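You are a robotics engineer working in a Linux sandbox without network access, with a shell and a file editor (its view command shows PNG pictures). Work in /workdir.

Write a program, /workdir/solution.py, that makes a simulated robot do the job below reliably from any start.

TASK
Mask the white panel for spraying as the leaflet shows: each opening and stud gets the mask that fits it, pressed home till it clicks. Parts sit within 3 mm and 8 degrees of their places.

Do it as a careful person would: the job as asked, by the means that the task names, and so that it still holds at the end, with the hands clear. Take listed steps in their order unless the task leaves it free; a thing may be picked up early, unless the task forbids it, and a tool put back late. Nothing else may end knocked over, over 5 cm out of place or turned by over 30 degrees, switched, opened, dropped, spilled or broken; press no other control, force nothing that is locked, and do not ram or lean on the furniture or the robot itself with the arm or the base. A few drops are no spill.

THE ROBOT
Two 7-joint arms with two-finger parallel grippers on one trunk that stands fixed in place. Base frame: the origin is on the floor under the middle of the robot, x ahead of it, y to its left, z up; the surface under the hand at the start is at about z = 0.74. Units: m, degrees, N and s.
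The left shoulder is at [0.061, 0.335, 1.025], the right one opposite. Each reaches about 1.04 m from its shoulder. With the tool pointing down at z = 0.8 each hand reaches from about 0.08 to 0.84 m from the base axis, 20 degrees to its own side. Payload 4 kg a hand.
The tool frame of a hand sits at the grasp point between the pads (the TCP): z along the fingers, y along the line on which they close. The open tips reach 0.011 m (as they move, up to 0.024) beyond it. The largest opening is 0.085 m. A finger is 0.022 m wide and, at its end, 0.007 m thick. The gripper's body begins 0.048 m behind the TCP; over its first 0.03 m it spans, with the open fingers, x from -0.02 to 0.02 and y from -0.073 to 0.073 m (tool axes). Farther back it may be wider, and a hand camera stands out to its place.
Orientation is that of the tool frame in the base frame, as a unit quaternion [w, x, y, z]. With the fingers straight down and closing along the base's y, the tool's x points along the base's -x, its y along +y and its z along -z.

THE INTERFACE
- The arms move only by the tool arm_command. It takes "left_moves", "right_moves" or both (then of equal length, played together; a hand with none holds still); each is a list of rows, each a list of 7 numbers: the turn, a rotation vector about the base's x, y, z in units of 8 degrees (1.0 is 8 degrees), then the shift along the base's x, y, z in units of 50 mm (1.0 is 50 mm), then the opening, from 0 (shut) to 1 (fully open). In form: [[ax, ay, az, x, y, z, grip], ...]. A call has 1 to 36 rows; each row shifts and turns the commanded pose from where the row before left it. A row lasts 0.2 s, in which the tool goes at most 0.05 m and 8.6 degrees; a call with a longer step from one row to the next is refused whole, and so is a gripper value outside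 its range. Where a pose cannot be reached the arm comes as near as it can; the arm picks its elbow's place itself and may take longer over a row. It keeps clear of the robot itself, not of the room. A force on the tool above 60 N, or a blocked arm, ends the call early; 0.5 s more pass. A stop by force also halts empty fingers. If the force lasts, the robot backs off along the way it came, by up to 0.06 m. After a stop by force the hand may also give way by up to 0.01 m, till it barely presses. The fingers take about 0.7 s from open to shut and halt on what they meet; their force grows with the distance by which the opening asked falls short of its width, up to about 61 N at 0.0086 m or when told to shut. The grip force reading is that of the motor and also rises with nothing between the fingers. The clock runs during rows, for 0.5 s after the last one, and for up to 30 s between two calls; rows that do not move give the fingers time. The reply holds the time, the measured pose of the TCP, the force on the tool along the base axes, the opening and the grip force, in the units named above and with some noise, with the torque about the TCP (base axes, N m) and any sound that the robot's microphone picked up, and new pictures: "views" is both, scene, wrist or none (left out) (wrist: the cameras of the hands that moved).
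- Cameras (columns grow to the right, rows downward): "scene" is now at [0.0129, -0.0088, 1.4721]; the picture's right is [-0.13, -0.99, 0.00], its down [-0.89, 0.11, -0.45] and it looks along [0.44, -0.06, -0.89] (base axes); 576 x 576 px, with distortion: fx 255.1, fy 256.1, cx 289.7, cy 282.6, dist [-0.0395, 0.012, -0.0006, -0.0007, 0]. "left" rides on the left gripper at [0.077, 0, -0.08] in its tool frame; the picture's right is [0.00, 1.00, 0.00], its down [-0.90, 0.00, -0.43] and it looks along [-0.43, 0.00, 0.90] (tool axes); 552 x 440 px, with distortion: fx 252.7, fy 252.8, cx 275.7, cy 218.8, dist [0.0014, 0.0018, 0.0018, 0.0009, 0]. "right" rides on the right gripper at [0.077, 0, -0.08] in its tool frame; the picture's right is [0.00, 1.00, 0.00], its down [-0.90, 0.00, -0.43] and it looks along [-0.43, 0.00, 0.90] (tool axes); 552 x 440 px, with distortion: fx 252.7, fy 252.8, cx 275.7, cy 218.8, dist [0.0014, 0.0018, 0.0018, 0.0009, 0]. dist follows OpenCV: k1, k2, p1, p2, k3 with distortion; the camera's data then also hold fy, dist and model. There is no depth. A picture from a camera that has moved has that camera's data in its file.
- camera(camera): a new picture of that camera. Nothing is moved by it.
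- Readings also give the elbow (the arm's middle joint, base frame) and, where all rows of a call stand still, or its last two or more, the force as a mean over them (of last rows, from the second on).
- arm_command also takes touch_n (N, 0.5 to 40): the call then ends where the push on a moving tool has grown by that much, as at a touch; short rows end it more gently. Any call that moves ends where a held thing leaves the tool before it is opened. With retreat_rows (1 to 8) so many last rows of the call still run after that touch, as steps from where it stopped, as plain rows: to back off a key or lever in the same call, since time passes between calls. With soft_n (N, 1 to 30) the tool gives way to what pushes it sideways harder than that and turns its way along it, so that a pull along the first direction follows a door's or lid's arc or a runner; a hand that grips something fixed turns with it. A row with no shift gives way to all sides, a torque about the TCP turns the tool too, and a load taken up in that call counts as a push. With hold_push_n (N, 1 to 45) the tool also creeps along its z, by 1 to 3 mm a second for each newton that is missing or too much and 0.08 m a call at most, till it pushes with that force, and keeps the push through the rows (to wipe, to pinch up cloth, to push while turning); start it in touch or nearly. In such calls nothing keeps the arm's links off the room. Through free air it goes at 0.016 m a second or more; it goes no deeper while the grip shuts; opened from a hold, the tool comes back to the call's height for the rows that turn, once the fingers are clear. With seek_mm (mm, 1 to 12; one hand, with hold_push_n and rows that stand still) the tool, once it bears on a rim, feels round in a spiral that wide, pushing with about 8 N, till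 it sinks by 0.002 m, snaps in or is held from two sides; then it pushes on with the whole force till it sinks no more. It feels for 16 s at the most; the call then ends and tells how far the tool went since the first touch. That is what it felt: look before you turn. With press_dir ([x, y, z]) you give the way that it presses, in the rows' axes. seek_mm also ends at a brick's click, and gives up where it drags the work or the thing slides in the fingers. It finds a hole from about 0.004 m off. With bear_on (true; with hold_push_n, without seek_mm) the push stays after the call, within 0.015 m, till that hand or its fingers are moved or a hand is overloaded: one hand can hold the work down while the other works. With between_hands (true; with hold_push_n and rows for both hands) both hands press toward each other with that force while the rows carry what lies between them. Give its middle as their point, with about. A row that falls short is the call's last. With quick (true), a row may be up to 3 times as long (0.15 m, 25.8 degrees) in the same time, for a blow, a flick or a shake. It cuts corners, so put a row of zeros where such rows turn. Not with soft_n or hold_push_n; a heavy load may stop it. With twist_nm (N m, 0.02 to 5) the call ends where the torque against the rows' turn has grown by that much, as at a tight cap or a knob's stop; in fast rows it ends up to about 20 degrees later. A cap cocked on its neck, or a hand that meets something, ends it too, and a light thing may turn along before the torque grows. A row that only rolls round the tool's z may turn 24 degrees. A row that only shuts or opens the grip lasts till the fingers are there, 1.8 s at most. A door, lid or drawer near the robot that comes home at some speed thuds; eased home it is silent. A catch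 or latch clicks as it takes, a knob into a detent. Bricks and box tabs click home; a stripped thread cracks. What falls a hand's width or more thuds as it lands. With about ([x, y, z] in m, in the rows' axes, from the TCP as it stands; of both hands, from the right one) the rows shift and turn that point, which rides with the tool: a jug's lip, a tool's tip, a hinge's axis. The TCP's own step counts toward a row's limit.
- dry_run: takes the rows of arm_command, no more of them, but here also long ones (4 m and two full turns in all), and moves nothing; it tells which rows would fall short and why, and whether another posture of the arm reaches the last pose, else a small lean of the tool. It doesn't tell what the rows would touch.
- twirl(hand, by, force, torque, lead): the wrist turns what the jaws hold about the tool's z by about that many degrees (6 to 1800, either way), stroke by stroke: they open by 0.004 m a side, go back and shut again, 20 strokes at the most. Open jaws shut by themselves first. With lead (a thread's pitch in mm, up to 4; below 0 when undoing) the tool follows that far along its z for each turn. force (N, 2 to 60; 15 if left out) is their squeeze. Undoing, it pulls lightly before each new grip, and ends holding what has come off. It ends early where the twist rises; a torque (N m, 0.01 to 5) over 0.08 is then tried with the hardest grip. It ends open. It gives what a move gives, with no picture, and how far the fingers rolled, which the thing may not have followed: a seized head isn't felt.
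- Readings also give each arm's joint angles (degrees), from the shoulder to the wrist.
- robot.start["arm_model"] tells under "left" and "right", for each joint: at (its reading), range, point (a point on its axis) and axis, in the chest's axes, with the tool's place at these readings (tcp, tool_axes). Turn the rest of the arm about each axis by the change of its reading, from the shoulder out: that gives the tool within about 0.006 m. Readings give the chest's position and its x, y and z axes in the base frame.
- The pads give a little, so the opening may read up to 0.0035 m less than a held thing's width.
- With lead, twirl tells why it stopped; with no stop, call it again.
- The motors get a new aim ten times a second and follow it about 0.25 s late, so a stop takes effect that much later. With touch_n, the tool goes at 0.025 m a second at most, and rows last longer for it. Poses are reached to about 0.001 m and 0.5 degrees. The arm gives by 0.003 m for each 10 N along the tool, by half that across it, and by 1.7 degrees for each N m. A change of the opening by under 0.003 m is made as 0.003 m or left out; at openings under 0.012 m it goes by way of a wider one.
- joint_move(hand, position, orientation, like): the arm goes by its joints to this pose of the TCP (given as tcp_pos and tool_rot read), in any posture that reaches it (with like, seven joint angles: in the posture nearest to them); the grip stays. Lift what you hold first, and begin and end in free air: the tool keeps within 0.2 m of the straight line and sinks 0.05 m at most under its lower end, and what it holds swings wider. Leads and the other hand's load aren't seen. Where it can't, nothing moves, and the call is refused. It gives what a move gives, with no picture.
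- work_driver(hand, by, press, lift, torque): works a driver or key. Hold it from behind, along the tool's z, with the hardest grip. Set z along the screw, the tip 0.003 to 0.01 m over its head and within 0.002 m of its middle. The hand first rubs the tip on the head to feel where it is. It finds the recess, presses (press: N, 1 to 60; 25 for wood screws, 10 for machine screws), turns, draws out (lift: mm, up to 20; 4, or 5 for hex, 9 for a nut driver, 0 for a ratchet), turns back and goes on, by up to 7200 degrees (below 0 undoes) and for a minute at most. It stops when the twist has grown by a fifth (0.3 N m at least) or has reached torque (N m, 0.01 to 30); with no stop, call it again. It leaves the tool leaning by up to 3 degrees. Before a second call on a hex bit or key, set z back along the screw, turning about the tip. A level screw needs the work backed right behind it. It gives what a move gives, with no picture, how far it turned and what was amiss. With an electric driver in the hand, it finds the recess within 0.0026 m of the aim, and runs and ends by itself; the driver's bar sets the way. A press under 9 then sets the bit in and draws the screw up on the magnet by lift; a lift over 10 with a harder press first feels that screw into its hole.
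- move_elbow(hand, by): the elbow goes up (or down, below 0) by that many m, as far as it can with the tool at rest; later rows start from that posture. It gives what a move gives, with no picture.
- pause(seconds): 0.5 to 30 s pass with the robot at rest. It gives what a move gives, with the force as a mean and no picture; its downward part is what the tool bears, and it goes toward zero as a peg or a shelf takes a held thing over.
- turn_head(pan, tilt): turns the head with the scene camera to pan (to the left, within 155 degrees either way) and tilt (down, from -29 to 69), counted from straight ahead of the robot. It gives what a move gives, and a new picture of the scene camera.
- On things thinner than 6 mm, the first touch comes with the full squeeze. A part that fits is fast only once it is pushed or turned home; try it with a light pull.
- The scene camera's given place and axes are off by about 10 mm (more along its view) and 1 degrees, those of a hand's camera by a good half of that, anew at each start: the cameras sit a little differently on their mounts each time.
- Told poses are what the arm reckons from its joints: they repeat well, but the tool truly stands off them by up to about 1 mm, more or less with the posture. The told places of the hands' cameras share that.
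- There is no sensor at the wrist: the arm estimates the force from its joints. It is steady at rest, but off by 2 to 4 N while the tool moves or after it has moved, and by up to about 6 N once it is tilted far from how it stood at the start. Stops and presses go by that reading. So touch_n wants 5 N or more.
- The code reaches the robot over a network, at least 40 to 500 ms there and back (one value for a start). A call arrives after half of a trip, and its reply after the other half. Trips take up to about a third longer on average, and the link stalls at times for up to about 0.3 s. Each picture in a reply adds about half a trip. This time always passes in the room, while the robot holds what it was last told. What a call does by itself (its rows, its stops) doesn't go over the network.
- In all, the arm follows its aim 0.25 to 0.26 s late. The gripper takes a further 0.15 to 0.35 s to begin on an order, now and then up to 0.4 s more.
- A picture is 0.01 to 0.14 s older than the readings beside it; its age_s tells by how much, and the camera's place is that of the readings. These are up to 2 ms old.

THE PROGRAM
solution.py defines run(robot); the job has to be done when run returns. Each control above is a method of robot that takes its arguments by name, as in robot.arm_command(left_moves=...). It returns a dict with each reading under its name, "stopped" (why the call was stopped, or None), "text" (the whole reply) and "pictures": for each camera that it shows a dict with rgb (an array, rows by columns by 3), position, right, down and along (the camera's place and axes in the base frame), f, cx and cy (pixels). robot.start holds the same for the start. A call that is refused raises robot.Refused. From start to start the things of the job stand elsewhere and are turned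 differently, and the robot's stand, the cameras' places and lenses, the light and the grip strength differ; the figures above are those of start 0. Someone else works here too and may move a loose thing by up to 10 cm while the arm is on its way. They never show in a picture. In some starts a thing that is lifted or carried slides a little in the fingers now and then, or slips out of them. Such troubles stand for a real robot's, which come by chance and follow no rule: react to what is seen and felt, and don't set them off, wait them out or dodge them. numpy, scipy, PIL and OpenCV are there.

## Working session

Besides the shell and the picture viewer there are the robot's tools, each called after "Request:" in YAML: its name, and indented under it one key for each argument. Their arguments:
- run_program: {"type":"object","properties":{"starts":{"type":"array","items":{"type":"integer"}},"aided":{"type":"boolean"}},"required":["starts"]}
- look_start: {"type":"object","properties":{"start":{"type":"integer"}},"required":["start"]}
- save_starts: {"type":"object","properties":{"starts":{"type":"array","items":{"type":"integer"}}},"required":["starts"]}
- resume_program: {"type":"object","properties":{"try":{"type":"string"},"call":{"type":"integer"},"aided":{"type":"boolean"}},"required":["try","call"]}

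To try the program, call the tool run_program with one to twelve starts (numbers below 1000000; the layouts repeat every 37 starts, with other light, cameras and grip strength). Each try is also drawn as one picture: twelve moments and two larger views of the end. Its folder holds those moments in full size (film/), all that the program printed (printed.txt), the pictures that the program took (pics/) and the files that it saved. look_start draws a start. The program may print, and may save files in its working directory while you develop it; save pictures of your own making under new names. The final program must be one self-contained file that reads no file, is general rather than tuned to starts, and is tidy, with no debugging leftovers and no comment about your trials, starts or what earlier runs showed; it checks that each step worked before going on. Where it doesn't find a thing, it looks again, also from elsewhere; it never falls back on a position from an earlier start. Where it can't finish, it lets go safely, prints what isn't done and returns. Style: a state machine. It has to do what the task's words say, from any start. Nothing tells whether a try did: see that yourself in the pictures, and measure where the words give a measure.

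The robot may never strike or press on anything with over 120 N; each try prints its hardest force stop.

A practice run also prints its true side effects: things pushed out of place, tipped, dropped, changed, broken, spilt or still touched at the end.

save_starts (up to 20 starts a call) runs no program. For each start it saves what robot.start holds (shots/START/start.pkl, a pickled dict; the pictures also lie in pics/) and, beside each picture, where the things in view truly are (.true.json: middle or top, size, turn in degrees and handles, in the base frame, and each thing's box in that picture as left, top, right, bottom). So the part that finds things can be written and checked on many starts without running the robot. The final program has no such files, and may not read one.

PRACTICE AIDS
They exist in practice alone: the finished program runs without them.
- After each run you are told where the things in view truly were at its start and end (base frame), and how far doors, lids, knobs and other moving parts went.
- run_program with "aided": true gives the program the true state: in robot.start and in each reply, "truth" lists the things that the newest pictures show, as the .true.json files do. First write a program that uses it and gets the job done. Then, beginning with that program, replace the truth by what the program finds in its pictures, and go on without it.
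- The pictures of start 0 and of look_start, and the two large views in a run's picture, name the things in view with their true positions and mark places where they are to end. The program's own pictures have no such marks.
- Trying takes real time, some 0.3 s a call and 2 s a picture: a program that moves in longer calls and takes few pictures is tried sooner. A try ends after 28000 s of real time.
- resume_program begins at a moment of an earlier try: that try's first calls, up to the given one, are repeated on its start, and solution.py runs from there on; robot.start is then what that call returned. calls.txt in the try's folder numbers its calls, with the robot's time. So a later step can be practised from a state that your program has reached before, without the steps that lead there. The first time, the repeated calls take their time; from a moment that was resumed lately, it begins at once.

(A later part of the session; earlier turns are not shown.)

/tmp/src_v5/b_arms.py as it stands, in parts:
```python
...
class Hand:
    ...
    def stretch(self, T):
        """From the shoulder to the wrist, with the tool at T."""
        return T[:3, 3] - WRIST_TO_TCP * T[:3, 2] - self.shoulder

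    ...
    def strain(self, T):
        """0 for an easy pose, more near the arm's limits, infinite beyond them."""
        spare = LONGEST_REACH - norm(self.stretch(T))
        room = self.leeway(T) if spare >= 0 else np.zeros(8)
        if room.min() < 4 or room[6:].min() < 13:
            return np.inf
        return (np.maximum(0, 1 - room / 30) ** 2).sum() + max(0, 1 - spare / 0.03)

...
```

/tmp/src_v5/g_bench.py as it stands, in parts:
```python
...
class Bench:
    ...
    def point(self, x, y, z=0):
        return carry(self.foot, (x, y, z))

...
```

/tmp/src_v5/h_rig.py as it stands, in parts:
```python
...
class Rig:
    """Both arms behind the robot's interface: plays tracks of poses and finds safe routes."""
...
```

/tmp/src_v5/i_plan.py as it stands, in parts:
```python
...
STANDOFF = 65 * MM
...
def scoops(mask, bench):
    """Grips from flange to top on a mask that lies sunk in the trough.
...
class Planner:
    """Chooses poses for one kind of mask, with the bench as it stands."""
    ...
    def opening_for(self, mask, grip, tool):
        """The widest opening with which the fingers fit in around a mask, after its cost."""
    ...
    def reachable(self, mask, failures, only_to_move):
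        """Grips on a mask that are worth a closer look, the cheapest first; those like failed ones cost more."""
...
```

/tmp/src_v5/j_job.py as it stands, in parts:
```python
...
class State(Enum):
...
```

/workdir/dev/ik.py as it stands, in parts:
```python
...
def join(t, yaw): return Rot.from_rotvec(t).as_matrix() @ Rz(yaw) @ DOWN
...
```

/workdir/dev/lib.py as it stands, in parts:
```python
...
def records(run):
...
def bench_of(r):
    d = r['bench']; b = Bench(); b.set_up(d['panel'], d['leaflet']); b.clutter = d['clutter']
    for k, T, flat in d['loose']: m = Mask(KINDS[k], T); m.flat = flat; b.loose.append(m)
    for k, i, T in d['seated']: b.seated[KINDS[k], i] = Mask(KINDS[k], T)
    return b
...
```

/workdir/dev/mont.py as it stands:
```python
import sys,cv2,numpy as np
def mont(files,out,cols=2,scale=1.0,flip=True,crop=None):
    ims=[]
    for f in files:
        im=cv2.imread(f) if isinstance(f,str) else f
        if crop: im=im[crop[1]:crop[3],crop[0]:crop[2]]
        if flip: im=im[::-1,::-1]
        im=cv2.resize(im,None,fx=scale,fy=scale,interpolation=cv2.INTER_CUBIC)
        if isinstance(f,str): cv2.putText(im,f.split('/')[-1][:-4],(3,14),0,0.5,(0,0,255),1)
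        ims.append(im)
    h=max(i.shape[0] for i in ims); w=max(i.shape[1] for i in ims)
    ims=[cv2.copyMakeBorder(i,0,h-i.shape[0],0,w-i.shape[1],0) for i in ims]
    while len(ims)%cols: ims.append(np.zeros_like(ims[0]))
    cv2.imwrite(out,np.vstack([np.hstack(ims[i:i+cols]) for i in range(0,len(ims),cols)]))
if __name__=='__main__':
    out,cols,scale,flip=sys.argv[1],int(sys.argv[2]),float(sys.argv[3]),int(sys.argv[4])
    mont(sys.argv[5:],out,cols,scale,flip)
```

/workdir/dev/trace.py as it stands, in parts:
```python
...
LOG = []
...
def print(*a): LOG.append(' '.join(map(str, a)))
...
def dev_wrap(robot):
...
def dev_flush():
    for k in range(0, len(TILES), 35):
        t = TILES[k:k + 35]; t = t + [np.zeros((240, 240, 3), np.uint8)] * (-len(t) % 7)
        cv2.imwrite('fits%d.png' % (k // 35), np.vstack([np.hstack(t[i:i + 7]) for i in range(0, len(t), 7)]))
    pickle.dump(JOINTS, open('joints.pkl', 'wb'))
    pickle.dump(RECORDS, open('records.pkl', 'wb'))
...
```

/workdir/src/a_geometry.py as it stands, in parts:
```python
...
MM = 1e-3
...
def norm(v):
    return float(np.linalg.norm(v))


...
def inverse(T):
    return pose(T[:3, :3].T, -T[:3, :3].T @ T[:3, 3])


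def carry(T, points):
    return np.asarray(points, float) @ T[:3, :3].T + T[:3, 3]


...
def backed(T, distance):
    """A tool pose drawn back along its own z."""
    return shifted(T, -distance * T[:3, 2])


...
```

```bash
cd /workdir && cat dev/trace.py dev/lib.py dev/build.sh dev/pocket.py; ls runs | grep -E "start(33|70|107|403|440)$"; ls runs/058_start440/pics | head -30
```

```text
# ================= DEV TRACE =================
import time, pickle
np.set_printoptions(precision=1, suppress=True, linewidth=200)
NAME = {'window mask': 0, 'slot mask': 1, 'large masking plug': 2, 'medium masking plug': 3, 'masking cap': 4, 'small masking plug': 5}
JOINTS = []
LOG = []
import builtins
def print(*a): LOG.append(' '.join(map(str, a)))
class Dev:
    t = 0; truth = []; n = 0; calls = 0; job = None; pics = 0; state = ''
def dev_wrap(robot):
    for nm in ('arm_command', 'camera', 'joint_move', 'move_elbow'):
        def mk(f, nm):
            def g(**k):
                r = f(**k); Dev.calls += 1
                Dev.t = r.get('time', Dev.t)
                if r.get('truth'): Dev.truth = r['truth']['things'] if isinstance(r['truth'], dict) else r['truth']
                if 'left_tcp_pos' in r: JOINTS.append((Dev.calls, Dev.state, {k: r[k] for k in r if k.startswith(('left_', 'right_'))}))
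                if nm == 'joint_move': print('    JOINT_MOVE', k['hand'])
                if r.get('stopped'): print('    stopped:', str(r['stopped'])[:150])
                for l in r['text'].splitlines():
                    if l.startswith('heard') and 'snap' not in l: print('    ', l[:100])
                    elif nm == 'arm_command' and not l.startswith(('left_', 'right_', 'time', 'chest', 'head', 'heard', 'stopped', 'left joints', 'right joints', 'stops so')) and l.strip() and not r.get('stopped'): print('    text:', l[:160])
                return r
            return g
        setattr(Dev, nm, staticmethod(mk(getattr(robot, nm), nm)))
    Dev.start = robot.start; Dev.Refused = robot.Refused
    return Dev
def rel(p): return (carry(inverse(Dev.job.bench.foot), p) / MM).round().astype(int)
def terr(m):
    c = [o for o in Dev.truth if NAME.get(o['name']) == [k.name for k in KINDS].index(m.kind.name)]
    if not c: return ''
    o = min(c, key=lambda o: norm(m.middle - o['centre']))
    return 'terr %s %.0f' % ((m.middle - o['centre']) / MM, angle(m.axis, Z) - o['tilt'])
def dev_zoom(v, centre, half, s):
    u = np.round(v.project(centre) - half).astype(int)
    im = cv2.warpAffine(v.rgb[..., ::-1].copy(), np.array([[s, 0, (0.5 - u[0]) * s - 0.5], [0, s, (0.5 - u[1]) * s - 0.5]], float), (240, 240), flags=cv2.INTER_CUBIC)
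    return im, u
TILES = []
def dev_overlay(m, S, tag):
    for s in S:
        half = max(8, int(s.scale * (m.kind.radius + 0.012))); z = 240 / half / 2
        im, u = dev_zoom(s.view, m.middle, half, z)
        for p in m.kind.pieces:
            uv = (s.view.project(carry(m.pose, p)) - u + 0.5) * z - 0.5
            cv2.polylines(im, [cv2.convexHull(np.round(uv * 8).astype(np.int32))], True, (255, 255, 255), 1, cv2.LINE_AA, 3)
        pts, _ = crossings(s.share, grown(s.known, -1))
        for q in ((pts + s.corner - u + 0.5) * z - 0.5): cv2.circle(im, tuple(np.round(q).astype(int)), 0, (255, 255, 0), -1)
        cv2.putText(im, '%d %s %.2f' % (Dev.calls, tag, m.score), (2, 12), 0, 0.45, (0, 0, 255))
        TILES.append(im)
def dev_flush():
    for k in range(0, len(TILES), 35):
        t = TILES[k:k + 35]; t = t + [np.zeros((240, 240, 3), np.uint8)] * (-len(t) % 7)
        cv2.imwrite('fits%d.png' % (k // 35), np.vstack([np.hstack(t[i:i + 7]) for i in range(0, len(t), 7)]))
    pickle.dump(JOINTS, open('joints.pkl', 'wb'))
    pickle.dump(RECORDS, open('records.pkl', 'wb'))
RECORDS = []
def dump_view(v): return dict(rgb=v.rgb, told=v.told, focal=v.focal, centre=v.centre, dist=v.dist, tool=v.tool, grippers=v.grippers, hand=v.hand.name, mount=v.hand.mount_error, white=v.hand.white, local=v.local, doubt=v.doubt)
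def dump_bench(b): return dict(panel=b.panel, leaflet=b.leaflets[-1], loose=[(KINDS.index(m.kind), m.pose, m.flat) for m in b.loose], seated=[(KINDS.index(k), i, m.pose) for (k, i), m in b.seated.items()], clutter=b.clutter)
_read = Hand.read
def hread(self, reply):
    _read(self, reply); self.force = np.array(reply[self.name + '_contact_force'])
Hand.read = hread
_look = Rig.look
def look(self, hand):
    v = _look(self, hand); Dev.views.append(v); return v
Rig.look = look
_align = align
def align(kind, T, sightings, floor=None, weights=LOOSE, reaches=(4, 4, 3, 2, 1.5, 1, 0.7, 0.5, 0.5)):
    m = _align(kind, T, sightings, floor, weights, reaches)
    if Dev.state not in ('locate', 'survey') and len(reaches) == 9:
        g = Mask(kind, T)
        if Dev.state != 'inspect' or m.score < 0.7:
            print('    fit %.2f d %s %.1fdeg %s' % (m.score, (m.middle - g.middle) / MM, angle(m.axis, g.axis), terr(m))); dev_overlay(m, sightings, Dev.state)
    return m
_bending = Hand.bending
def bending(self, goal):
    if goal[1] == 35: print('    UNFLIP', self.name, self.joints.round())
    return _bending(self, goal)
Hand.bending = bending
_holl = hollowness
def hollowness(cap, S):
    e = _holl(cap, S)
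    if Dev.state not in ('locate', 'survey'): print('    hollow %.2f' % e)
    return e
_reg = Bench.register
def reg(self, view, held=()):
    n = _reg(self, view, held)
    if Dev.state in ('pick', 'seat'): print('    reg %d %s' % (n, small_step(view.local) / MM))
    return n
Bench.register = reg
_press = Rig.press_down
def press_down(self, hand, home, rim, dab=False):
    log = []; g = self.push; f0 = hand.force
    def push(h, F, *a, **k):
        g(h, F, *a, **k); r = self.clicked; f = h.force - f0; d = (h.pose - home)[:3, 3] / MM
        log.append('%s%d:%.1f[%.1f,%.1f] %.0f(%.0f,%.0f) o%.1f%s' % ('S' * bool(k), F, d[2], d[0], d[1], f[2], f[0], f[1], h.opening / MM, '*' * r)); return r
    self.push = push
    try: r = _press(self, hand, home, rim, dab)
    finally: del self.push
    print('    press', ' | '.join(log))
    return r
Rig.press_down = press_down
def traced(name):
    f = getattr(Job, name)
    def g(self):
        Dev.state = name; Dev.job = self; Dev.views = []
        c = self.carrier
        rec = dict(state=name, call=Dev.calls, move=self.only_to_move, bench=self.bench.panel is not None and dump_bench(self.bench), load=c and (c.name, KINDS.index(c.load.kind), c.load.pose.copy()))
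        if name == 'pick':
            p = self.chosen; R = p.grip.tool[:3, :3]; rec['mask'] = (KINDS.index(p.mask.kind), p.mask.pose.copy(), p.mask.flat)
            print('[%d %.0fs] PICK %s %s tilt %.0f %s cost %.1f lean %.0f pitch %.0f w %.0f gap %.1f%s' % (Dev.calls, Dev.t, p.mask.kind.colour, rel(p.mask.middle), angle(p.mask.axis, Z), p.hand.name, p.cost, angle(p.tool[:3, 2], -Z), angle(R[:, 2], -Z), p.grip.width / MM, (p.opening - p.grip.passage) / 2 / MM, ' MOVE' * self.only_to_move), 'hollow %.2f' % p.mask.hollow if p.mask.kind is CAP else '')
        elif name not in ('choose', 'dispatch'):
            print('[%d %.0fs] %s' % (Dev.calls, Dev.t, name.upper()), '%s open %.1f pitch %.0f' % (c.name, c.opening / MM, angle(c.load.axis, -Z)) if c else '')
        try: r = f(self)
        finally:
            rec['views'] = [dump_view(v) for v in Dev.views]; rec['truth'] = Dev.truth
            if Dev.views: RECORDS.append(rec)
        if name in ('locate', 'survey'): print('    found', ' '.join('%s%.2f' % (m.kind.colour[0], m.score) for m in self.bench.loose), 'panel', self.bench.panel[:2, 3] / MM)
        return r
    setattr(Job, name, g)
for st in State:
    if st is not State.DONE: traced(st.name.lower())
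def run(robot):
    t0 = time.time()
    try: Job(dev_wrap(robot)).run()
    finally:
        dev_flush(); print('END calls %d sim %.0f real %.0f seated %d' % (Dev.calls, Dev.t, time.time() - t0, len(Dev.job.bench.seated)))
        open('log.txt', 'w').write('\n'.join(LOG) + '\n'); builtins.print('\n'.join(l for l in LOG if l.startswith(('not done', 'END'))))
"""offline helpers: executes the src files into this namespace and loads surveys"""
import sys, os, pickle, glob, time, json
sys.path.insert(0, '/workdir/dev')
for f in sorted(glob.glob('/workdir/src/*.py')):
    exec(compile(open(f).read(), f, 'exec'))
from mont import mont
np.set_printoptions(precision=4, suppress=True, linewidth=170)
START = pickle.load(open('/workdir/shots/0/start.pkl', 'rb'))
def mkview(d, hand):
    T = d['told']
    v = View(dict(rgb=d['rgb'], right=T[:3, 0], down=T[:3, 1], along=T[:3, 2], position=T[:3, 3], f=d['focal'][0], fy=d['focal'][1], cx=d['centre'][0], cy=d['centre'][1], dist=d['dist']), hand, [])
    v.tool = d['tool']; v.grippers = d.get('grippers') or [(d['tool'], hand_boxes(d['opening']))]
    return v
SURV = {int(p.split('start')[1].split('/')[0]): p for p in sorted(glob.glob('/workdir/runs/00[89]_start*/survey.pkl'))}
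def load(s, fresh=False):
    d = pickle.load(open(SURV[s], 'rb'))
    hands = {n: Hand(n, START) for n in ('left', 'right')}
    views = [mkview(v, hands[v['hand']]) for v in d['views']]
    c = f'/tmp/cal{s}.pkl'
    for i in range(0, 10): views[i].grippers = views[i].grippers[:1] + views[i ^ 1].grippers[:1]
    if os.path.exists(c) and not fresh:
        panel, hands['left'].mount_error, hands['right'].mount_error = pickle.load(open(c, 'rb'))
    else:
        score, panel = max((spot_panel(v) for v in views[:2]), key=lambda s: s[0])
        panel, used = calibrate(views, panel, list(hands.values()))
        pickle.dump((panel, hands['left'].mount_error, hands['right'].mount_error), open(c, 'wb'))
    for i in range(0, 10): views[i].grippers = views[i].grippers[:1] + views[i ^ 1].grippers[:1]
    balance([v for i, v in enumerate(views) if i not in (4, 5, 6, 7)], panel)
    src = d['truth'] or [json.load(open(f)) for f in glob.glob(f'/workdir/shots/{s}/pics/*.true.json')]
    for v in views:
        register(v, panel, BENCH_MARKS, 2 * ARM_SLACK, (3, 1.5)); v.doubt = 0.8 * MM
    return views, panel, hands, src
def things(src):
    out = []
    for t in src:
        if t is None: continue
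        for o in (t['things'] if isinstance(t, dict) else t):
            if 'centre' in o and not any(q['name'] == o['name'] and norm(np.subtract(q['centre'], o['centre'])) < 0.004 for q in out): out.append(o)
    return out
def load_log(path):
    hands = {n: Hand(n, START) for n in ('left', 'right')}
    views = []
    for t, r in pickle.load(open(path, 'rb')):
        for h, p in r['pictures'].items():
            if h == 'scene': continue
            if h + '_tcp_pos' in r: hands[h].read(r)
            views.append(View(p, hands[h], hands.values())); views[-1].tag = t
    return views, hands
def load4():
    views, hands = load_log('/workdir/runs/004_start2/log.pkl'); x = np.load('/workdir/dev/x4.npy')
    hands['right'].mount_error, hands['left'].mount_error = nudge(x[:6]), nudge(x[6:12])
    balance(views[:24], flat_pose(*x[12:16]))
    return views, flat_pose(*x[12:16]), hands
def wire(im, v, T, box, s=1, col=(0, 0, 255), off=(0, 0)):
    c = np.array(list(itertools.product(*np.array(box).reshape(2, 3).T)))
    for i in range(8):
        for j in range(i):
            if bin(i ^ j).count('1') == 1:
                P = carry(T, np.linspace(c[i], c[j], 8))
                if ((P - v.eye) @ v.camera[:3, 2]).min() < 0.02: continue
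                uv = (v.project(P) - off + 0.5) * s - 0.5
                cv2.polylines(im, [np.round(uv * 8).astype(np.int32)], False, col, 1, cv2.LINE_AA, 3)
def zoom(v, centre, half, s):
    u = np.round(v.project(centre) - half).astype(int)
    im = cv2.warpAffine(v.rgb[..., ::-1].copy(), np.array([[s, 0, (0.5 - u[0]) * s - 0.5], [0, s, (0.5 - u[1]) * s - 0.5]], float), (int(2 * half * s),) * 2, flags=cv2.INTER_CUBIC)
    return im, u

def overlay(m, S, size=280, pad=0.006):
    ims = []
    for s in S:
        half = max(8, int(s.scale * (m.kind.radius + pad))); z = size / half / 2
        im, u = zoom(s.view, m.middle, half, z)
        for p in m.kind.pieces:
            uv = (s.view.project(carry(m.pose, p)) - u + 0.5) * z - 0.5
            cv2.polylines(im, [cv2.convexHull(np.round(uv * 8).astype(np.int32))], True, (255, 255, 255), 1, cv2.LINE_AA, 3)
        pts, _ = crossings(s.share, grown(s.known, -1))
        for q in ((pts + s.corner - u + 0.5) * z - 0.5): cv2.circle(im, tuple(np.round(q).astype(int)), 1, (255, 255, 0), -1)
        for q in ((np.argwhere(~s.known)[:, ::-1] + s.corner - u + 0.5) * z - 0.5)[::2]: cv2.circle(im, tuple(np.round(q).astype(int)), 0, (0, 0, 255), -1)
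        ims.append(im)
    return ims
class FakeRobot:
    start = START
def scene(s):
    views, panel, hands, t = load(s)
    c = f'/tmp/scene{s}.pkl'; b = Bench(); b.set_up(panel)
    if os.path.exists(c):
        lf, ms, cl = pickle.load(open(c, 'rb')); b.set_up(panel, lf); b.clutter = cl
        for k, T, sc, ho in ms: m = Mask(KINDS[k], T, sc); m.hollow = ho; b.loose.append(m)
    else:
        lf = b.find_leaflet(views); b.set_up(panel, lf); b.find_masks(views)
        pickle.dump((lf, [(KINDS.index(m.kind), m.pose, m.score, m.hollow) for m in b.loose], b.clutter), open(c, 'wb'))
    return Rig(FakeRobot, b), views
def records(run):
    out = []
    for r in pickle.load(open(sorted(glob.glob(f'/workdir/runs/{run}*/records.pkl'), key=len)[0], 'rb')):
        vs = []
        for d in r['views']:
            h = Hand(d['hand'], START); h.mount_error, h.white, h.pose = d['mount'], d['white'], d['tool']
            v = mkview(d, h); v.local, v.doubt = d['local'], d['doubt']; vs.append(v)
        r['views'] = vs; out.append(r)
    return out
def bench_of(r):
    d = r['bench']; b = Bench(); b.set_up(d['panel'], d['leaflet']); b.clutter = d['clutter']
    for k, T, flat in d['loose']: m = Mask(KINDS[k], T); m.flat = flat; b.loose.append(m)
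    for k, i, T in d['seated']: b.seated[KINDS[k], i] = Mask(KINDS[k], T)
    return b
def big(v, centre, half_m=0.03, size=560, gamma=0.7):
    half = int(half_m * v.focal[0] / ((centre - v.eye) @ v.camera[:3, 2])); z = size / half / 2
    im, u = zoom(v, centre, half, z)
    return np.clip((im / 255.) ** gamma * 255, 0, 255).astype(np.uint8), u, z
def draw(im, u, z, v, m, col=(255, 255, 255)):
    for p in m.kind.pieces:
        uv = (v.project(carry(m.pose, p)) - u + 0.5) * z - 0.5
        cv2.polylines(im, [cv2.convexHull(np.round(uv * 8).astype(np.int32))], True, col, 1, cv2.LINE_AA, 3)
_scene = scene
RECS = {7: '012_start7', 9: '012_start9', 11: '012_start11', 12: '012_start12', 13: '012_start13', 17: '012_start17'}
def scene(s):
    if s in SURV: return _scene(s)
    R = records(RECS[s]); hands = {n: Hand(n, START) for n in ('left', 'right')}
    views = [v for r in R for v in r['views']]
    for v in views:
        h = hands[v.hand.name]; h.mount_error, h.white = v.hand.mount_error, v.hand.white; v.hand = h
    c = f'/tmp/scene{s}.pkl'; b = Bench()
    if os.path.exists(c):
        panel, lf, ms, cl = pickle.load(open(c, 'rb')); b.set_up(panel, lf); b.clutter = cl
        for k, T, sc, ho in ms: m = Mask(KINDS[k], T, sc); m.hollow = ho; b.loose.append(m)
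    else:
        own = R[0]['views']; keep = [v.local for v in views]
        for v in own: v.local = np.eye(4)
        panel, _ = calibrate(own, max((spot_panel(v) for v in own[:2]), key=lambda s: s[0])[1], list(hands.values())); b.set_up(panel)
        for v in views: b.register(v); v.doubt = 0.8 * MM
        lf = b.find_leaflet(views); b.set_up(panel, lf); b.find_masks(views)
        pickle.dump((panel, lf, [(KINDS.index(m.kind), m.pose, m.score, m.hollow) for m in b.loose], b.clutter), open(c, 'wb'))
    return Rig(FakeRobot, b), views
#!/bin/bash
cd /workdir
if [ "$1" = final ]; then cat src/*.py > solution.py; else cat src/*.py dev/trace.py $1 > solution.py; fi
python3 -c "compile(open('solution.py').read(),'s','exec'); exec(open('solution.py').read())" && wc -l solution.py


# ================= DEV: pocket practice =================
rng = np.random.default_rng()
class PocketJob(Job):
    rounds = 0
    KIND = property(lambda self: KINDS[5] if self.rounds < 6 or self.phase == 0 else CAP)
    phase = 0
    @property
    def next_kind(self): return self.KIND
    def choose(self):
        b = self.bench
        if self.rounds >= ROUNDS: return State.FINISH
        centre = b.point(0.045, 0.225, 0.01)
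        masks = sorted((m for m in b.loose if m.kind is self.KIND), key=lambda m: norm(m.middle - centre))
        inside = norm(masks[0].middle - centre) < 0.035
        self.planner = Planner(self.rig, self.KIND); self.detours = 0
        if inside:
            self.rounds += 1; self.to_pocket = False
            print('ROUND', self.rounds, rel(masks[0].middle), masks[0].axis)
            for self.only_to_move in (False, True):
                self.chosen = self.planner.pick(masks[:1], self.failures, self.only_to_move)
                if self.chosen: break
            else:
                print('NO ROOM'); return State.SURVEY
            print('   sink', self.chosen.grip.sink, 'move', self.only_to_move)
            self.only_to_move = True if self.only_to_move else False
            return State.PICK
        self.failures = []; self.to_pocket = True; self.only_to_move = False
        m = min(masks, key=lambda m: norm(m.middle - b.point(-0.125, 0.03)))
        self.rig.hands, keep = self.rig.hands, self.rig.hands
        best = None
        for cost, hand, grip, tool in self.planner.reachable(m, [], False):
            if hand.name == 'left' and angle(tool[:3, 2], -Z) < 12 and grip in foot_grips(self.KIND) and np.isfinite(hand.strain(tool)):
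                t, o = self.planner.opening_for(m, grip, tool)
                if np.isfinite(t): best = Pick(cost, hand, m, grip, tool, o); break
        self.chosen = best
        return State.PICK if best else State.FINISH
    def dispatch(self):
        if not self.to_pocket:
            print('   LIFTED', self.carrier.opening / MM, self.carrier.squeeze); self.failures = []; self.phase = int(self.rounds >= 6)
            return State.SET_DOWN
        rig, b, hand = self.rig, self.bench, self.carrier
        m = hand.load
        for _ in range(200):
            yaw = rng.choice([90, -90]) + rng.uniform(-1, 1) ** 3 * 50
            now = hand.pose @ m.pose
            R = turn(Z, yaw - np.degrees(np.arctan2(now[1, 2], now[0, 2]))) @ hand.pose[:3, :3]
            p = b.point(0.045 + rng.uniform(-0.008, 0.008), 0.225 + rng.uniform(-0.017, 0.017), 0.0235)
            T = pose(R, p - R @ m.middle)
            pts = carry(inverse(b.foot) @ T @ m.pose, m.kind.outline)
            if np.isfinite(hand.strain(T)) and clears(b.relief(), T, 0.024, 1) and (abs(pts[:, :2] - (0.045, 0.225)) < (0.015, 0.029)).all(): break
        rig.travel({hand: T})
        rig.let_go(hand, 40 * MM * Z)
        return State.SURVEY
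    def survey(self):
        return Job.survey(self)
ROUNDS = 1
def run(robot):
    t0 = time.time()
    try: PocketJob(dev_wrap(robot)).run()
    finally:
        dev_flush(); open('log.txt', 'w').write('\n'.join(LOG) + '\n')

048_start33
049_start33
058_start440
000_left.json
000_left.png
000_right.json
000_right.png
000_scene.json
000_scene.png
003_left.json
003_left.png
004_right.json
004_right.png
007_left.json
007_left.png
008_right.json
008_right.png
011_left.json
011_left.png
012_right.json
012_right.png
014_left.json
014_left.png
015_right.json
015_right.png
018_left.json
018_left.png
019_right.json
019_right.png
021_left.json
021_left.png
024_right.json
024_right.png
```

```bash
cd /workdir && cat src/g_bench.py src/b_arms.py
```

```text
# ---------------------------------------------------------------- the bench and what lies on it

# In mm from the middle of the panel's foot: plate, panel, clamps, racks, rack pegs, the neighbour's nozzle stand.
FIXTURES = np.array([(-75, -130, 0, 75, 130, 12), (-65, -110, 12, 65, 110, 42),
                     (-14, 111, 12, 14, 128, 30), (-14, -128, 12, 14, -111, 30),
                     (-125, 170, 0, 75, 280, 14), (-125, -280, 0, 75, -170, 14),
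                     (-62, -227, 14, -58, -223, 24), (-97, -191, 14, -93, -187, 24),
                     (-97, -263, 14, -93, -259, 24), (5, -510, 0, 45, -412, 40)]).reshape(-1, 2, 3) * MM
POCKETS = ((45, 225, 15, 29), (-5, 197, 6, 13), (-5, 253, 6, 13), (45, -225, 12, 12), (-5, -199, 7, 7),
           (-5, -251, 7, 7), (-52, 199, 4, 4), (-52, 251, 4, 4), (-97, 199, 4, 4), (-97, 251, 4, 4))
# The rack's pocket for the window mask, which is wide enough for a small mask to lie in.
TROUGH = np.array([(30, 196, 3), (60, 254, 14)]) * MM
LEAFLET_HALF, LEAFLET_DEPTH, LEAFLET_HEIGHT, LEAFLET_SLOPE = 0.21, 0.195, 0.265, 1.75
NEIGHBOURS_LEAFLETS = ((0.11, -0.62), (0.11, 0.76))
TABLE_FRONT, WALL = -0.21, 0.31
MAP_CORNER, MAP_SHAPE = np.array([0.1, -0.9]), (1100, 1800)
LEAST_SCORE = 0.68


class Relief:
    """A map of heights with cells of 1 mm, and its versions with the obstacles widened."""

    def __init__(self, heights=None):
        self.heights = np.full(MAP_SHAPE, TABLE_Z, np.float32) if heights is None else heights.copy()
        self.widened = {}

    def add(self, points, cut=False):
        """Raises the map (or cuts it down) to the points' greatest height, all over their convex footprint."""
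        cells = (points[:, :2] - MAP_CORNER) / MM
        low = np.clip(cells.min(0).astype(int), 0, MAP_SHAPE)
        patch = self.heights[low[0]:max(0, int(cells[:, 0].max()) + 2), low[1]:max(0, int(cells[:, 1].max()) + 2)]
        if patch.size:
            hull = cv2.convexHull(np.round(cells - low)[:, ::-1].astype(np.int32))
            drawn = cv2.fillConvexPoly(patch.copy(), hull, float(points[:, 2].max()))
            patch[:] = drawn if cut else np.maximum(patch, drawn)

    def add_box(self, frame, box, cut=False):
        self.add(carry(frame, list(itertools.product(*np.transpose(box)))), cut)

    def add_leaflet(self, frame):
        for x in np.arange(0, LEAFLET_DEPTH, 2 * MM):
            top = min(LEAFLET_HEIGHT, LEAFLET_SLOPE * (x + 2 * MM))
            self.add_box(frame, [(x, -LEAFLET_HALF, 0), (x + 2 * MM, LEAFLET_HALF, top)])

    def at(self, points, widen=0):
        """The greatest height within so many mm of each point; the least, if they are negative."""
        if widen not in self.widened:
            shape = cv2.MORPH_ELLIPSE if widen < 6 else cv2.MORPH_RECT
            disc = cv2.getStructuringElement(shape, (2 * abs(widen) + 1,) * 2)
            self.widened[widen] = (cv2.dilate if widen > 0 else cv2.erode)(self.heights, disc)
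        cells = np.round((np.asarray(points)[..., :2] - MAP_CORNER) / MM).astype(int)
        return self.widened[widen][cells[..., 0].clip(0, MAP_SHAPE[0] - 1), cells[..., 1].clip(0, MAP_SHAPE[1] - 1)]

    def room(self, points, widen):
        """How far the lowest of the points stays above the map."""
        return float((points[..., 2] - self.at(points, widen)).min())


class Bench:
    """The work place as far as it is known: the panel, its surroundings, and the masks."""

    def __init__(self):
        self.loose, self.seated, self.studs, self.clutter = [], {}, [], []
        self.panel = self.foot = self.fixtures = self.leaflets = self.ground = self.support = None
        self.fixed = Relief(Relief().heights + 0.12)
        self.relief_key = self.last_relief = None

    def set_up(self, panel, leaflet=None):
        """Draws the fixed things; while the leaflet's place is unknown, it may be anywhere behind the panel."""
        self.panel, self.foot = panel, shifted(panel, Z * (TABLE_Z - PANEL_TOP))
        self.fixtures = [(self.foot, FIXTURES)]
        self.studs = [Mask(STUD, panel @ place) for place in STUD.places]
        self.ground = Relief()
        for box in FIXTURES[[0, 1, 4, 5]]:
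            self.ground.add_box(self.foot, box)
        self.support = Relief(self.ground.heights)
        for x, y, hx, hy in POCKETS:
            self.support.add_box(self.foot, np.array([(x - hx, y - hy, 3), (x + hx, y + hy, 3)]) * MM, cut=True)
        self.fixed = Relief()
        for box in list(FIXTURES) + [[(WALL, -1.5, 0), (1, 1.5, 0.6)]]:
            self.fixed.add_box(self.foot, box)
        guesses = [(0.085, -0.09), (0.085, 0.09)] if leaflet is None else []
        self.leaflets = [self.foot @ flat_pose(x, y, 0, 0) for x, y in list(NEIGHBOURS_LEAFLETS) + guesses]
        self.leaflets += [] if leaflet is None else [leaflet]
        for frame in self.leaflets:
            self.fixed.add_leaflet(frame)
        if leaflet is not None:
            sheet = np.array([[(0, -LEAFLET_HALF, -3 * MM), (0.306, LEAFLET_HALF, 0)]])
            self.fixtures.append((leaflet @ pose(spin(-Y * np.arctan(LEAFLET_SLOPE))), sheet))
        self.relief_key = None

    def point(self, x, y, z=0):
        return carry(self.foot, (x, y, z))

    def place(self, kind, index):
        return self.panel @ kind.places[index]

    def free_places(self, kind):
        return [index for index in range(len(kind.places)) if (kind, index) not in self.seated]

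    def in_trough(self, place):
        return box_distance(carry(inverse(self.foot), [place]), TROUGH[None]) < 9 * MM

    def dark_holes(self):
        holes = [(x, y, r, r) for x, y, r in ROUND_HOLES] + list(SQUARE_HOLES[len(self.seated) > 0:])
        return [(self.panel, np.array([[(x - a, y - b, -1), (x + a, y + b, 0)] for x, y, a, b in holes]) * MM)]

    def register(self, view, held=()):
        """Corrects a view's camera by the panel and the racks; returns how many of their marks agree."""
        solids = [(mask.pose, mask.kind.boxes + [[-1.5 * MM], [1.5 * MM]]) for mask in self.things() + list(held)]
        return register(view, self.panel, BENCH_MARKS, 2 * ARM_SLACK, (4, 2, 1.5), solids)[0]

    def floor(self, points):
        """What each point may rest on; one that seems to lie deep in a wall is taken to be beside it."""
        near = self.support.at(points, -2)
        return np.where(points[:, 2] > near - 3 * MM, near, self.support.at(points, -6))

    def things(self):
        return self.studs + list(self.seated.values()) + self.loose

    def relief(self, without=()):
        masks = [mask for mask in self.things() if mask not in without]
        key = [mask.pose.tobytes() for mask in masks] + [len(self.clutter)]
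        if key != self.relief_key:
            self.relief_key, self.last_relief = key, Relief(self.fixed.heights)
            for mask in masks:
                for piece in mask.kind.pieces:
                    self.last_relief.add(carry(mask.pose, piece))
            for points in self.clutter:
                self.last_relief.add(points)
        return self.last_relief

    def headroom(self, points):
        """The room that a moving hand has beyond its safety margin."""
        return self.relief().room(points, 15) - 15 * MM

    def votes(self, views, colour, points):
        """For each point, how many views show the colour there and how many have it in sight."""
        hits, sights = np.zeros((2, len(points)))
        for view in views:
            pixels, lines = view.project(points), points - view.eye
            distances = np.linalg.norm(lines, axis=1)
            open_to_view = view.inside(pixels, 1) & (lines @ view.camera[:3, 2] > 0.5 * distances)
            cover = view.to_solids(lines / distances[:, None], self.fixtures + view.grippers, points[0], 2)
            open_to_view &= cover > distances
            sights += open_to_view
            hits += open_to_view & (map_coordinates(view.shows(colour), pixels.T[::-1], order=0) > 0)
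        return hits, sights

    def find_leaflet(self, views):
        """The leaflet's front edge: behind it no view shows the bare table."""
        xs, ys = np.arange(0.04, 0.26, 2 * MM), np.arange(-0.38, 0.35, 2 * MM)
        grid = carry(self.foot, level_grid(xs, ys, 0))
        free = np.max([view.sample(view.shows('table').astype(np.float32), grid) for view in views], axis=0)
        best = (-np.inf, None)
        for yaw in np.radians(np.arange(-10, 10.1, 0.5)):
            local = level_grid(np.arange(-0.036, 0.11, 2 * MM), np.arange(-0.24, 0.241, 2 * MM), 0) @ spin(Z * yaw)
            beyond = np.maximum(-local[..., 0], abs(local[..., 1]) - LEAFLET_HALF)
            template = np.clip(beyond / MM, -1, 1) * (abs(beyond) < 12 * MM) * (local[..., 0] < 0.08)
            scores = cv2.matchTemplate(2 * free - 1, template.astype(np.float32), cv2.TM_CCORR)
            _, score, _, (col, row) = cv2.minMaxLoc(scores)
            if score / abs(template).sum() > best[0]:
                best = (score / abs(template).sum(), self.foot @ flat_pose(xs[row] + 0.036, ys[col] + 0.24, 0, yaw))
        return best[1] if best[0] > 0.4 else None

    def sightings(self, views, kind, place, radius, mask=None):
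        """The best sightings of a place, with all known masks but this one left out of them."""
        others = [other for other in self.things() if other is not mask and other.kind.colour == kind.colour
                  and norm(other.middle - place) < 0.15]
        sunken = not kind.dark and self.in_trough(place) and (mask is None or mask.flat)
        found = []
        for view in sorted(views, key=lambda view: norm(view.eye - place)):
            if len(found) < 5 and view.inside(view.project(place), 3):
                sighting = Sighting(view, kind, place, radius, self, others, sunken)
                found += [sighting] if sighting.usable and len(sighting.contour) >= 15 else []
        return found

    def patches(self, views, kind):
        """Groups of points, just above the ground, where most views that see them show the kind's colour."""
        cell = 2 * MM
        grid = carry(self.foot, level_grid(np.arange(TABLE_FRONT, WALL - 0.02, cell), np.arange(-0.56, 0.53, cell), 0))
        grid[..., 2] = self.ground.at(grid) + 7 * MM
        maybe = np.max([view.sample(view.shows(kind.colour).astype(np.uint8), grid) for view in views], axis=0) > 0
        maybe &= self.fixed.at(grid) < grid[..., 2] + 6 * MM
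        if maybe.any():
            hits, sights = self.votes(views, kind.colour, grid[maybe])
            maybe[maybe] = (hits >= 0.6 * sights) & (hits >= 2)
        count, labels = cv2.connectedComponents(grown(grown(maybe, -1), 1).astype(np.uint8))
        return [grid[labels == label] for label in range(1, count)]

    def find_masks(self, views):
        """Finds the loose masks anew; other things of their colours become clutter."""
        self.loose, self.clutter = [], []
        for kind in KINDS:
            for points in self.patches(views, kind):
                self.explain(views, kind, points)
            found = sorted((mask for mask in self.loose if mask.kind is kind), key=lambda mask: -mask.score)
            for mask in found[len(self.free_places(kind)):]:
                self.loose.remove(mask)
                self.clutter.append(carry(mask.pose, kind.outline))

    def explain(self, views, kind, points):
        """Fits masks to a patch of colour until little of it is left."""
        for _ in range(4):
            points = self.unexplained(points, kind)
            if len(points) < (175 if kind is WINDOW else 15):
                return
            middle = points[np.linalg.norm(points - points.mean(0), axis=1).argmin()]
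            sightings = self.sightings(views, kind, middle, 2 * kind.radius)
            plausible = len(sightings) > 1 and len(points) < 250 * (kind.radius / 0.018) ** 2
            mask = search(kind, middle, self.floor, sightings) if plausible else None
            if mask is None or mask.score < LEAST_SCORE:
                if middle[2] < PANEL_TOP:
                    self.clutter.append(points + Z * min(0.03, 0.002 * np.sqrt(len(points))))
                return
            if kind is CAP:
                mask.hollow = hollowness(mask, sightings)
                if mask.hollow < 0:
                    mask.turn_over()
            self.loose.append(mask)

    def unexplained(self, points, kind):
        for mask in self.things():
            if mask.kind.colour == kind.colour and len(points):
                outline = carry(mask.pose, mask.kind.outline)[:, :2] / MM
                hull = cv2.convexHull(outline.astype(np.float32))
                points = points[[cv2.pointPolygonTest(hull, (x, y), True) < -3 for x, y in points[:, :2] / MM]]
        return points


# ---------------------------------------------------------------- grippers and arms

FULL_OPENING = 0.085
CAMERA_SEAT = np.array([0.077, 0, -0.08])
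FINGERS_DOWN = np.diag([-1.0, 1.0, -1.0])
UPPER_ARM, FOREARM, WRIST_TO_TCP = 0.4207, 0.3144, 0.3095
LONGEST_REACH, SWIVEL = 0.722, np.radians(20)
JOINT_LIMITS = np.array([175, 126, 175, 145, 175, 117, 175.0])
PAD_HALF_WIDTH = 11 * MM


def tip_depth(opening):
    """How far the finger tips reach beyond the TCP; they swing on a parallel linkage."""
    swung = 0.037 - (FULL_OPENING - opening) / 2
    return np.sqrt(0.0575 ** 2 - swung ** 2) - 0.033


def hand_boxes(opening):
    """The hand as boxes (low corner, high corner) in the tool frame, from the pads backwards."""
    y, tip = opening / 2 / MM, tip_depth(opening) / MM
    finger = [(-11, y, tip - 37.5, 11, y + 7, tip),
              (-8, y + 7, tip - 36, 8, y + 13.5, tip - 6),
              (-16, y, tip - 46, 16, y + 16, tip - 32),
              (-18, y, tip - 62, 18, max(y + 34, 48), tip - 42)]
    boxes = []
    for x0, y0, z0, x1, y1, z1 in finger:
        boxes += [(x0, y0, z0, x1, y1, z1), (x0, -y1, z0, x1, -y0, z1)]
    span = min(73, 65 + y / 4)
    boxes += [(-20, -span, -80, 20, span, -45), (-22, -44, -102, 22, 44, -80),
              (62, -21, -118, 101, 21, -82), (-56, -20, -128, -28, 20, -83),
              (-38, -38, -240, 38, 38, -100), (-48, -48, -350, 48, 48, -240)]
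    return np.array(boxes).reshape(-1, 2, 3) * MM


def box_skin(box, spacing):
    """Points on the faces of a box."""
    ticks = [np.linspace(lo, hi, int(np.ceil((hi - lo) / spacing)) + 1) for lo, hi in box.T]
    grid = np.stack(np.meshgrid(*ticks, indexing='ij'), -1).reshape(-1, 3)
    return grid[((grid == box[0]) | (grid == box[1])).any(1)]


@lru_cache(None)
def skins(opening_mm):
    spacings = [3.7, 3.7, 5.4, 5.4] + [12] * 2 + [18] * 6 + [30] * 2
    points = [box_skin(box, s * MM) for box, s in zip(hand_boxes(opening_mm * MM), spacings)]
    return np.vstack(points[:4]), np.vstack(points[4:])


def hand_skin(opening):
    """Points on the fingers, and points on the rest of the hand, in the tool frame."""
    return skins(round(min(opening, FULL_OPENING) / MM))


def finger_corners(opening):
    """The corners of the pads' and their brackets' ends, in the tool frame."""
    y, tip = opening / 2, tip_depth(min(opening, FULL_OPENING))
    ends = ((11 * MM, y, tip), (11 * MM, y + 7 * MM, tip), (8 * MM, y + 13.5 * MM, tip - 6 * MM), (0, y + 4 * MM, tip))
    return [(a * x, b * y, z) for x, y, z in ends for a in (1, -1) for b in (1, -1)]


def box_distance(points, boxes):
    """The least distance from any of the points to any of the boxes."""
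    outside = np.maximum(np.maximum(boxes[:, 0] - points[:, None], points[:, None] - boxes[:, 1]), 0)
    return float(np.sqrt((outside ** 2).sum(-1).min()))


def lean_and_yaw(R):
    """Splits a tool orientation into its lean (a rotation vector) and its turn about the vertical."""
    lean = swing(-Z, R[:, 2])
    camera_side = -(lean.T @ R)[:, 0]
    return rotvec(lean), float(np.arctan2(camera_side[1], camera_side[0]))


def blend(A, B, winding=0):
    """Tool poses from A (left out) to B in steps that one row can take."""
    (lean0, yaw0), (lean1, yaw1) = lean_and_yaw(A[:3, :3]), lean_and_yaw(B[:3, :3])
    yaw = (yaw1 - yaw0 + np.pi) % (2 * np.pi) - np.pi + 2 * np.pi * winding
    count = max(1, int(np.ceil(max(gap(A, B)[0] / 0.045, np.hypot(yaw, norm(lean1 - lean0)) / np.radians(8)))))
    return [pose(spin(lean0 + u * (lean1 - lean0)) @ spin(Z * (yaw0 + u * yaw)) @ FINGERS_DOWN,
                 A[:3, 3] + u * (B[:3, 3] - A[:3, 3])) for u in np.arange(1, count + 1) / count]


def line(A, B, stride):
    """Tool poses from A (left out) straight to B, at most stride m and one row's turn apart."""
    distance, degrees = gap(A, B)
    count = max(1, int(np.ceil(max(distance / stride, degrees / 8.4))))
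    w = rotvec(B[:3, :3] @ A[:3, :3].T)
    return [pose(spin(u * w) @ A[:3, :3], A[:3, 3] + u * (B[:3, 3] - A[:3, 3]))
            for u in np.arange(1, count + 1) / count]


class Hand:
    """One arm: its readings, what it was told, what it holds, and its kinematics."""

    def __init__(self, name, reply):
        self.name = name
        self.side = 1 if name == 'left' else -1
        self.shoulder = np.array([0.06, 0.33 * self.side, 1.0247])
        self.mount_error, self.white = np.eye(4), np.full(3, 210.0)
        self.load, self.stuck = None, False
        self.read(reply)
        self.grip = min(self.opening, FULL_OPENING)
        self.park = pose(turn(Z, 50 * self.side) @ FINGERS_DOWN, (0.40, 0.40 * self.side, 0.96))

    def read(self, reply):
        w, x, y, z = reply[self.name + '_tool_rot']
        self.pose = pose(Rotation.from_quat([x, y, z, w]).as_matrix(), reply[self.name + '_tcp_pos'])
        self.opening = reply[self.name + '_opening']
        self.squeeze = reply[self.name + '_grasp_force']
        self.joints = np.array(reply[self.name + '_joint angles'])
        self.elbow = np.array(reply[self.name + '_elbow'])

    def stretch(self, T):
        """From the shoulder to the wrist, with the tool at T."""
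        return T[:3, 3] - WRIST_TO_TCP * T[:3, 2] - self.shoulder

    def pulled_in(self, T):
        stretch = self.stretch(T)
        if norm(stretch) <= LONGEST_REACH:
            return T
        level = stretch * (1, 1, 0)
        return shifted(T, level * (np.sqrt(LONGEST_REACH ** 2 - stretch[2] ** 2) / norm(level) - 1))

    def links(self, T):
        """The upper arm and the forearm with the tool at T and the elbow a little out from its highest place."""
        stretch = self.stretch(T)
        length = np.clip(norm(stretch), 0.15, UPPER_ARM + FOREARM - 1e-4)
        along = unit(stretch)
        up = unit(Z - along[2] * along)
        out = self.side * np.array([-along[1], along[0], 0]) / np.hypot(*along[:2])
        foot = (UPPER_ARM ** 2 - FOREARM ** 2 + length ** 2) / (2 * length)
        upper = foot * along + np.sqrt(UPPER_ARM ** 2 - foot ** 2) * (np.cos(SWIVEL) * up + np.sin(SWIVEL) * out)
        return upper, length * along - upper

    def posture(self, T):
        """The usual joint angles with the tool at T."""
        frame, angles = np.eye(3), []
        for link in (*self.links(T), T[:3, 2]):
            x, y, z = frame.T @ link
            roll, bend = np.arctan2(y, x), np.arctan2(np.hypot(x, y), z)
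            frame = frame @ spin(Z * roll) @ spin(Y * bend)
            angles += [roll * self.side, bend]
        x, y, _ = frame.T @ -T[:3, 0]
        angles[0] *= -1
        return np.degrees(angles + [np.arctan2(y, x) * self.side])

    def bending(self, goal):
        """The track on which only the three wrist joints move, to these angles."""
        def wrist(angles):
            return pose(turn(Z, angles[0] * self.side) @ turn(Y, angles[1]) @ turn(Z, angles[2] * self.side + 180))

        start = self.joints[4:]
        forearm = backed(self.pose, WRIST_TO_TCP) @ inverse(wrist(start))
        return [backed(forearm @ wrist(angles), -WRIST_TO_TCP) for angles in np.linspace(start, goal, 21)[1:]]

    def contorted(self):
        """Whether the wrist or an idle shoulder has flipped, the wrist is wound round, or a joint is at its end."""
        flipped = self.joints[5] < 0 or self.joints[1] < -20 and self.load is None
        winding = (self.joints - self.posture(self.pose))[[4, 6]].sum()
        return flipped or abs(winding) > 180 or (abs(self.joints) > JOINT_LIMITS - 1).any()

    def leeway(self, T):
        """The degrees that each joint has left at T, and those that keep the wrist from flipping over."""
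        joints = self.posture(T)
        flip = joints[5] * (1 if abs(joints[4]) < 90 else abs(np.sin(np.radians(joints[4]))))
        return np.append(JOINT_LIMITS - abs(joints), flip)

    def strain(self, T):
        """0 for an easy pose, more near the arm's limits, infinite beyond them."""
        spare = LONGEST_REACH - norm(self.stretch(T))
        room = self.leeway(T) if spare >= 0 else np.zeros(8)
        if room.min() < 4 or room[6:].min() < 13:
            return np.inf
        return (np.maximum(0, 1 - room / 30) ** 2).sum() + max(0, 1 - spare / 0.03)

    def skin(self):
        """Points on the hand and on what it holds, in the tool frame."""
        fingers, body = hand_skin(max(self.grip, self.opening))
        held = [] if self.load is None else [carry(self.load.pose, self.load.kind.outline[::3])]
        return np.vstack([fingers[::5], body] + held)

    def grips_something(self):
        return self.opening > 4 * MM and self.squeeze > 1.5
```

```bash
cd /workdir && cat > dev/lookonly.py <<'EOF'


# ================= DEV: look only =================
class LookJob(Job):
    rounds = 0
    def choose(self):
        self.rounds += 1
        return State.SURVEY if self.rounds < 3 else State.FINISH
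def run(robot):
    try: LookJob(dev_wrap(robot)).run()
    finally:
        dev_flush(); open('log.txt', 'w').write('\n'.join(LOG) + '\n')
EOF
dev/build.sh dev/lookonly.py; grep -n "PICK red\|stopped\|pick:\|choose:" runs/049_start33/log.txt | head -40
```

```text
2347 solution.py
7:[24 50s] PICK red [ 47 220  10] tilt 92 left cost 4.6 lean 14 pitch 105 w 24 gap 4.0 MOVE 
```

Request:
run_program:
  starts: [440]

```text
start 440: the program ran to its end; ended at 108 s after 59 calls; force stops 0; side effects: none; picture: runs/059_start440/film.png
truly, at the start (base frame, m): window mask middle [0.566, 0.349, 0.755], turned -2.0 degrees; slot mask middle [0.595, 0.116, 0.748], turned -99.0 degrees; slot mask middle [0.757, 0.302, 0.748], turned -156.0 degrees; large masking plug middle [0.61, 0.044, 0.757], turned 177.0 degrees; medium masking plug middle [0.823, 0.122, 0.749], turned 27.0 degrees; medium masking plug middle [0.706, -0.321, 0.749], turned 29.0 degrees; masking cap middle [0.563, 0.014, 0.746], turned -49.0 degrees; masking cap middle [0.602, -0.106, 0.746], turned 31.0 degrees; masking cap middle [0.565, -0.243, 0.746], turned -145.0 degrees; small masking plug middle [0.773, 0.22, 0.75], turned -104.0 degrees; small masking plug middle [0.544, 0.1, 0.747], turned -4.0 degrees; small masking plug middle [0.577, -0.066, 0.747], turned 19.0 degrees; small masking plug middle [0.567, 0.167, 0.747], turned 58.0 degrees; sample cover middle [0.635, 0.46, 0.755], turned 0.0 degrees; brown mailer right inner wall middle [0.515, 0.543, 0.741], turned to 0.0 degrees (shut 90.0, open 0.0); brown mailer right wall top middle [0.515, 0.575, 0.741], turned to 0.0 degrees (shut 90.0, open 0.0)
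truly, at the end (base frame, m): window mask middle [0.566, 0.349, 0.755], turned -2.0 degrees; slot mask middle [0.595, 0.116, 0.748], turned -99.0 degrees; slot mask middle [0.757, 0.302, 0.748], turned -156.0 degrees; large masking plug middle [0.61, 0.044, 0.757], turned 177.0 degrees; medium masking plug middle [0.823, 0.122, 0.749], turned 27.0 degrees; medium masking plug middle [0.706, -0.321, 0.749], turned 29.0 degrees; masking cap middle [0.563, 0.014, 0.746], turned -49.0 degrees; masking cap middle [0.602, -0.106, 0.746], turned 31.0 degrees; masking cap middle [0.565, -0.243, 0.746], turned -145.0 degrees; small masking plug middle [0.773, 0.22, 0.75], turned -104.0 degrees; small masking plug middle [0.544, 0.1, 0.747], turned -4.0 degrees; small masking plug middle [0.577, -0.066, 0.747], turned 19.0 degrees; small masking plug middle [0.567, 0.167, 0.747], turned 58.0 degrees; brown mailer right inner wall middle [0.515, 0.543, 0.741], turned to 0.0 degrees (shut 90.0, open 0.0); brown mailer right wall top middle [0.515, 0.575, 0.741], turned to 0.0 degrees (shut 90.0, open 0.0); brown mailer right front ear middle [0.428, 0.614, 0.741], turned to -0.0 degrees (shut 90.0, open 0.0)
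truly, parts that move: brown mailer right inner wall turns from 90 (shut) to 0 (open) degrees: 0 at the start, 0 to 0 on the way, 0 at the end; brown mailer right wall top turns from 90 (shut) to 0 (open) degrees: 0 at the start, 0 to 0 on the way, 0 at the end; brown mailer right front ear turns from 90 (shut) to 0 (open) degrees: -0 at the start, -0 to -0 on the way, -0 at the end
```

```bash
cd /workdir && cat runs/059_start440/log.txt; grep -n "PICK red\|stopped\|pick:\|choose:\|END" runs/048_start33/log.txt | head -40; cat > dev/t440.py <<'EOF'
from lib import *
R = records('059_start440')
for r in R: print(r['state'], r['call'], len(r['views']))
for r in R[1:]:
    b = bench_of(r)
    centre = b.point(0.045, 0.225, 0.01)
    m = min(b.loose, key=lambda m: norm(m.middle - centre))
    print(m.kind.name, carry(inverse(b.foot), m.middle)/MM, m.axis, m.flat, b.foot[:3,3])
    b.loose = [m]
    rig = Rig(FakeRobot, b); P = Planner(rig, m.kind)
    print('scoops', len(scoops(m, b)))
    for move in (False, True):
        opts = P.reachable(m, [], move)
        print(move, len(opts))
        for cost, hand, grip, tool in opts[:400]:
            t, o = P.opening_for(m, grip, tool)
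            if np.isfinite(t) or grip.sink:
                print('  ', round(cost,2), hand.name, grip.sink, t, o, hand.strain(tool), hand.strain(backed(tool, STANDOFF)), norm(hand.stretch(tool)), norm(hand.stretch(backed(tool, STANDOFF))))
    for g in scoops(m,b):
        tool = m.pose @ g.tool; h = rig.hands[0]
        print('scoop', tool[:3,2], h.name, norm(h.stretch(tool)), norm(h.stretch(backed(tool, STANDOFF))), h.strain(tool), P.opening_for(m, g, tool))
EOF
cd dev && python t440.py
```

```text
[0 0s] LOCATE 
    found b0.90 p0.90 p0.90 g0.95 b0.87 b0.88 y0.88 y0.86 y0.87 r0.87 r0.85 r0.85 r0.86 panel [725.5   0. ]
[20 27s] SURVEY 
    found b0.90 p0.90 p0.91 g0.95 b0.87 b0.87 y0.89 y0.86 y0.88 r0.88 r0.86 r0.86 r0.87 panel [725.5   0. ]
[39 62s] SURVEY 
    found b0.91 p0.90 p0.91 g0.95 b0.87 b0.87 y0.89 y0.86 y0.88 r0.87 r0.86 r0.86 r0.87 panel [725.5   0. ]
[58 95s] FINISH 
not done: 1 x window mask
not done: 2 x slot mask
not done: 1 x large plug
not done: 2 x medium plug
not done: 3 x cap
not done: 4 x small plug
locate 0 12
survey 20 12
survey 39 12
small plug [ 47.7376 220.1212   9.8417] [-0.2492 -0.9681 -0.0276] True [0.7255 0.     0.7396]
scoops 2
False 0
True 2
   2.94 left 0.012 0 0.034 inf inf 0.715197682208828 0.7227575042077183
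   2.94 left 0.012 0 0.034 0.7732560736275993 inf 0.715197682208828 0.7227575042077183
scoop [-0.0009 -0.2419 -0.9703] left 0.715197682208828 0.7227575042077183 inf (0, np.float64(0.034))
scoop [-0.0009 -0.2419 -0.9703] left 0.715197682208828 0.7227575042077183 0.7732560736275993 (0, np.float64(0.034))
small plug [ 47.6813 220.1389   9.8448] [-0.2471 -0.9686 -0.0276] True [0.7255 0.     0.7396]
scoops 2
False 0
True 2
   2.94 left 0.012 0 0.034 inf inf 0.7151854164199282 0.7227456993112614
   2.94 left 0.012 0 0.034 0.7728472139976064 inf 0.7151854164199282 0.7227456993112614
scoop [-0.0009 -0.2419 -0.9703] left 0.7151854164199282 0.7227456993112614 inf (0, np.float64(0.034))
scoop [-0.0009 -0.2419 -0.9703] left 0.7151854164199282 0.7227456993112614 0.7728472139976064 (0, np.float64(0.034))grep: runs/048_start33/log.txt: No such file or directory
```

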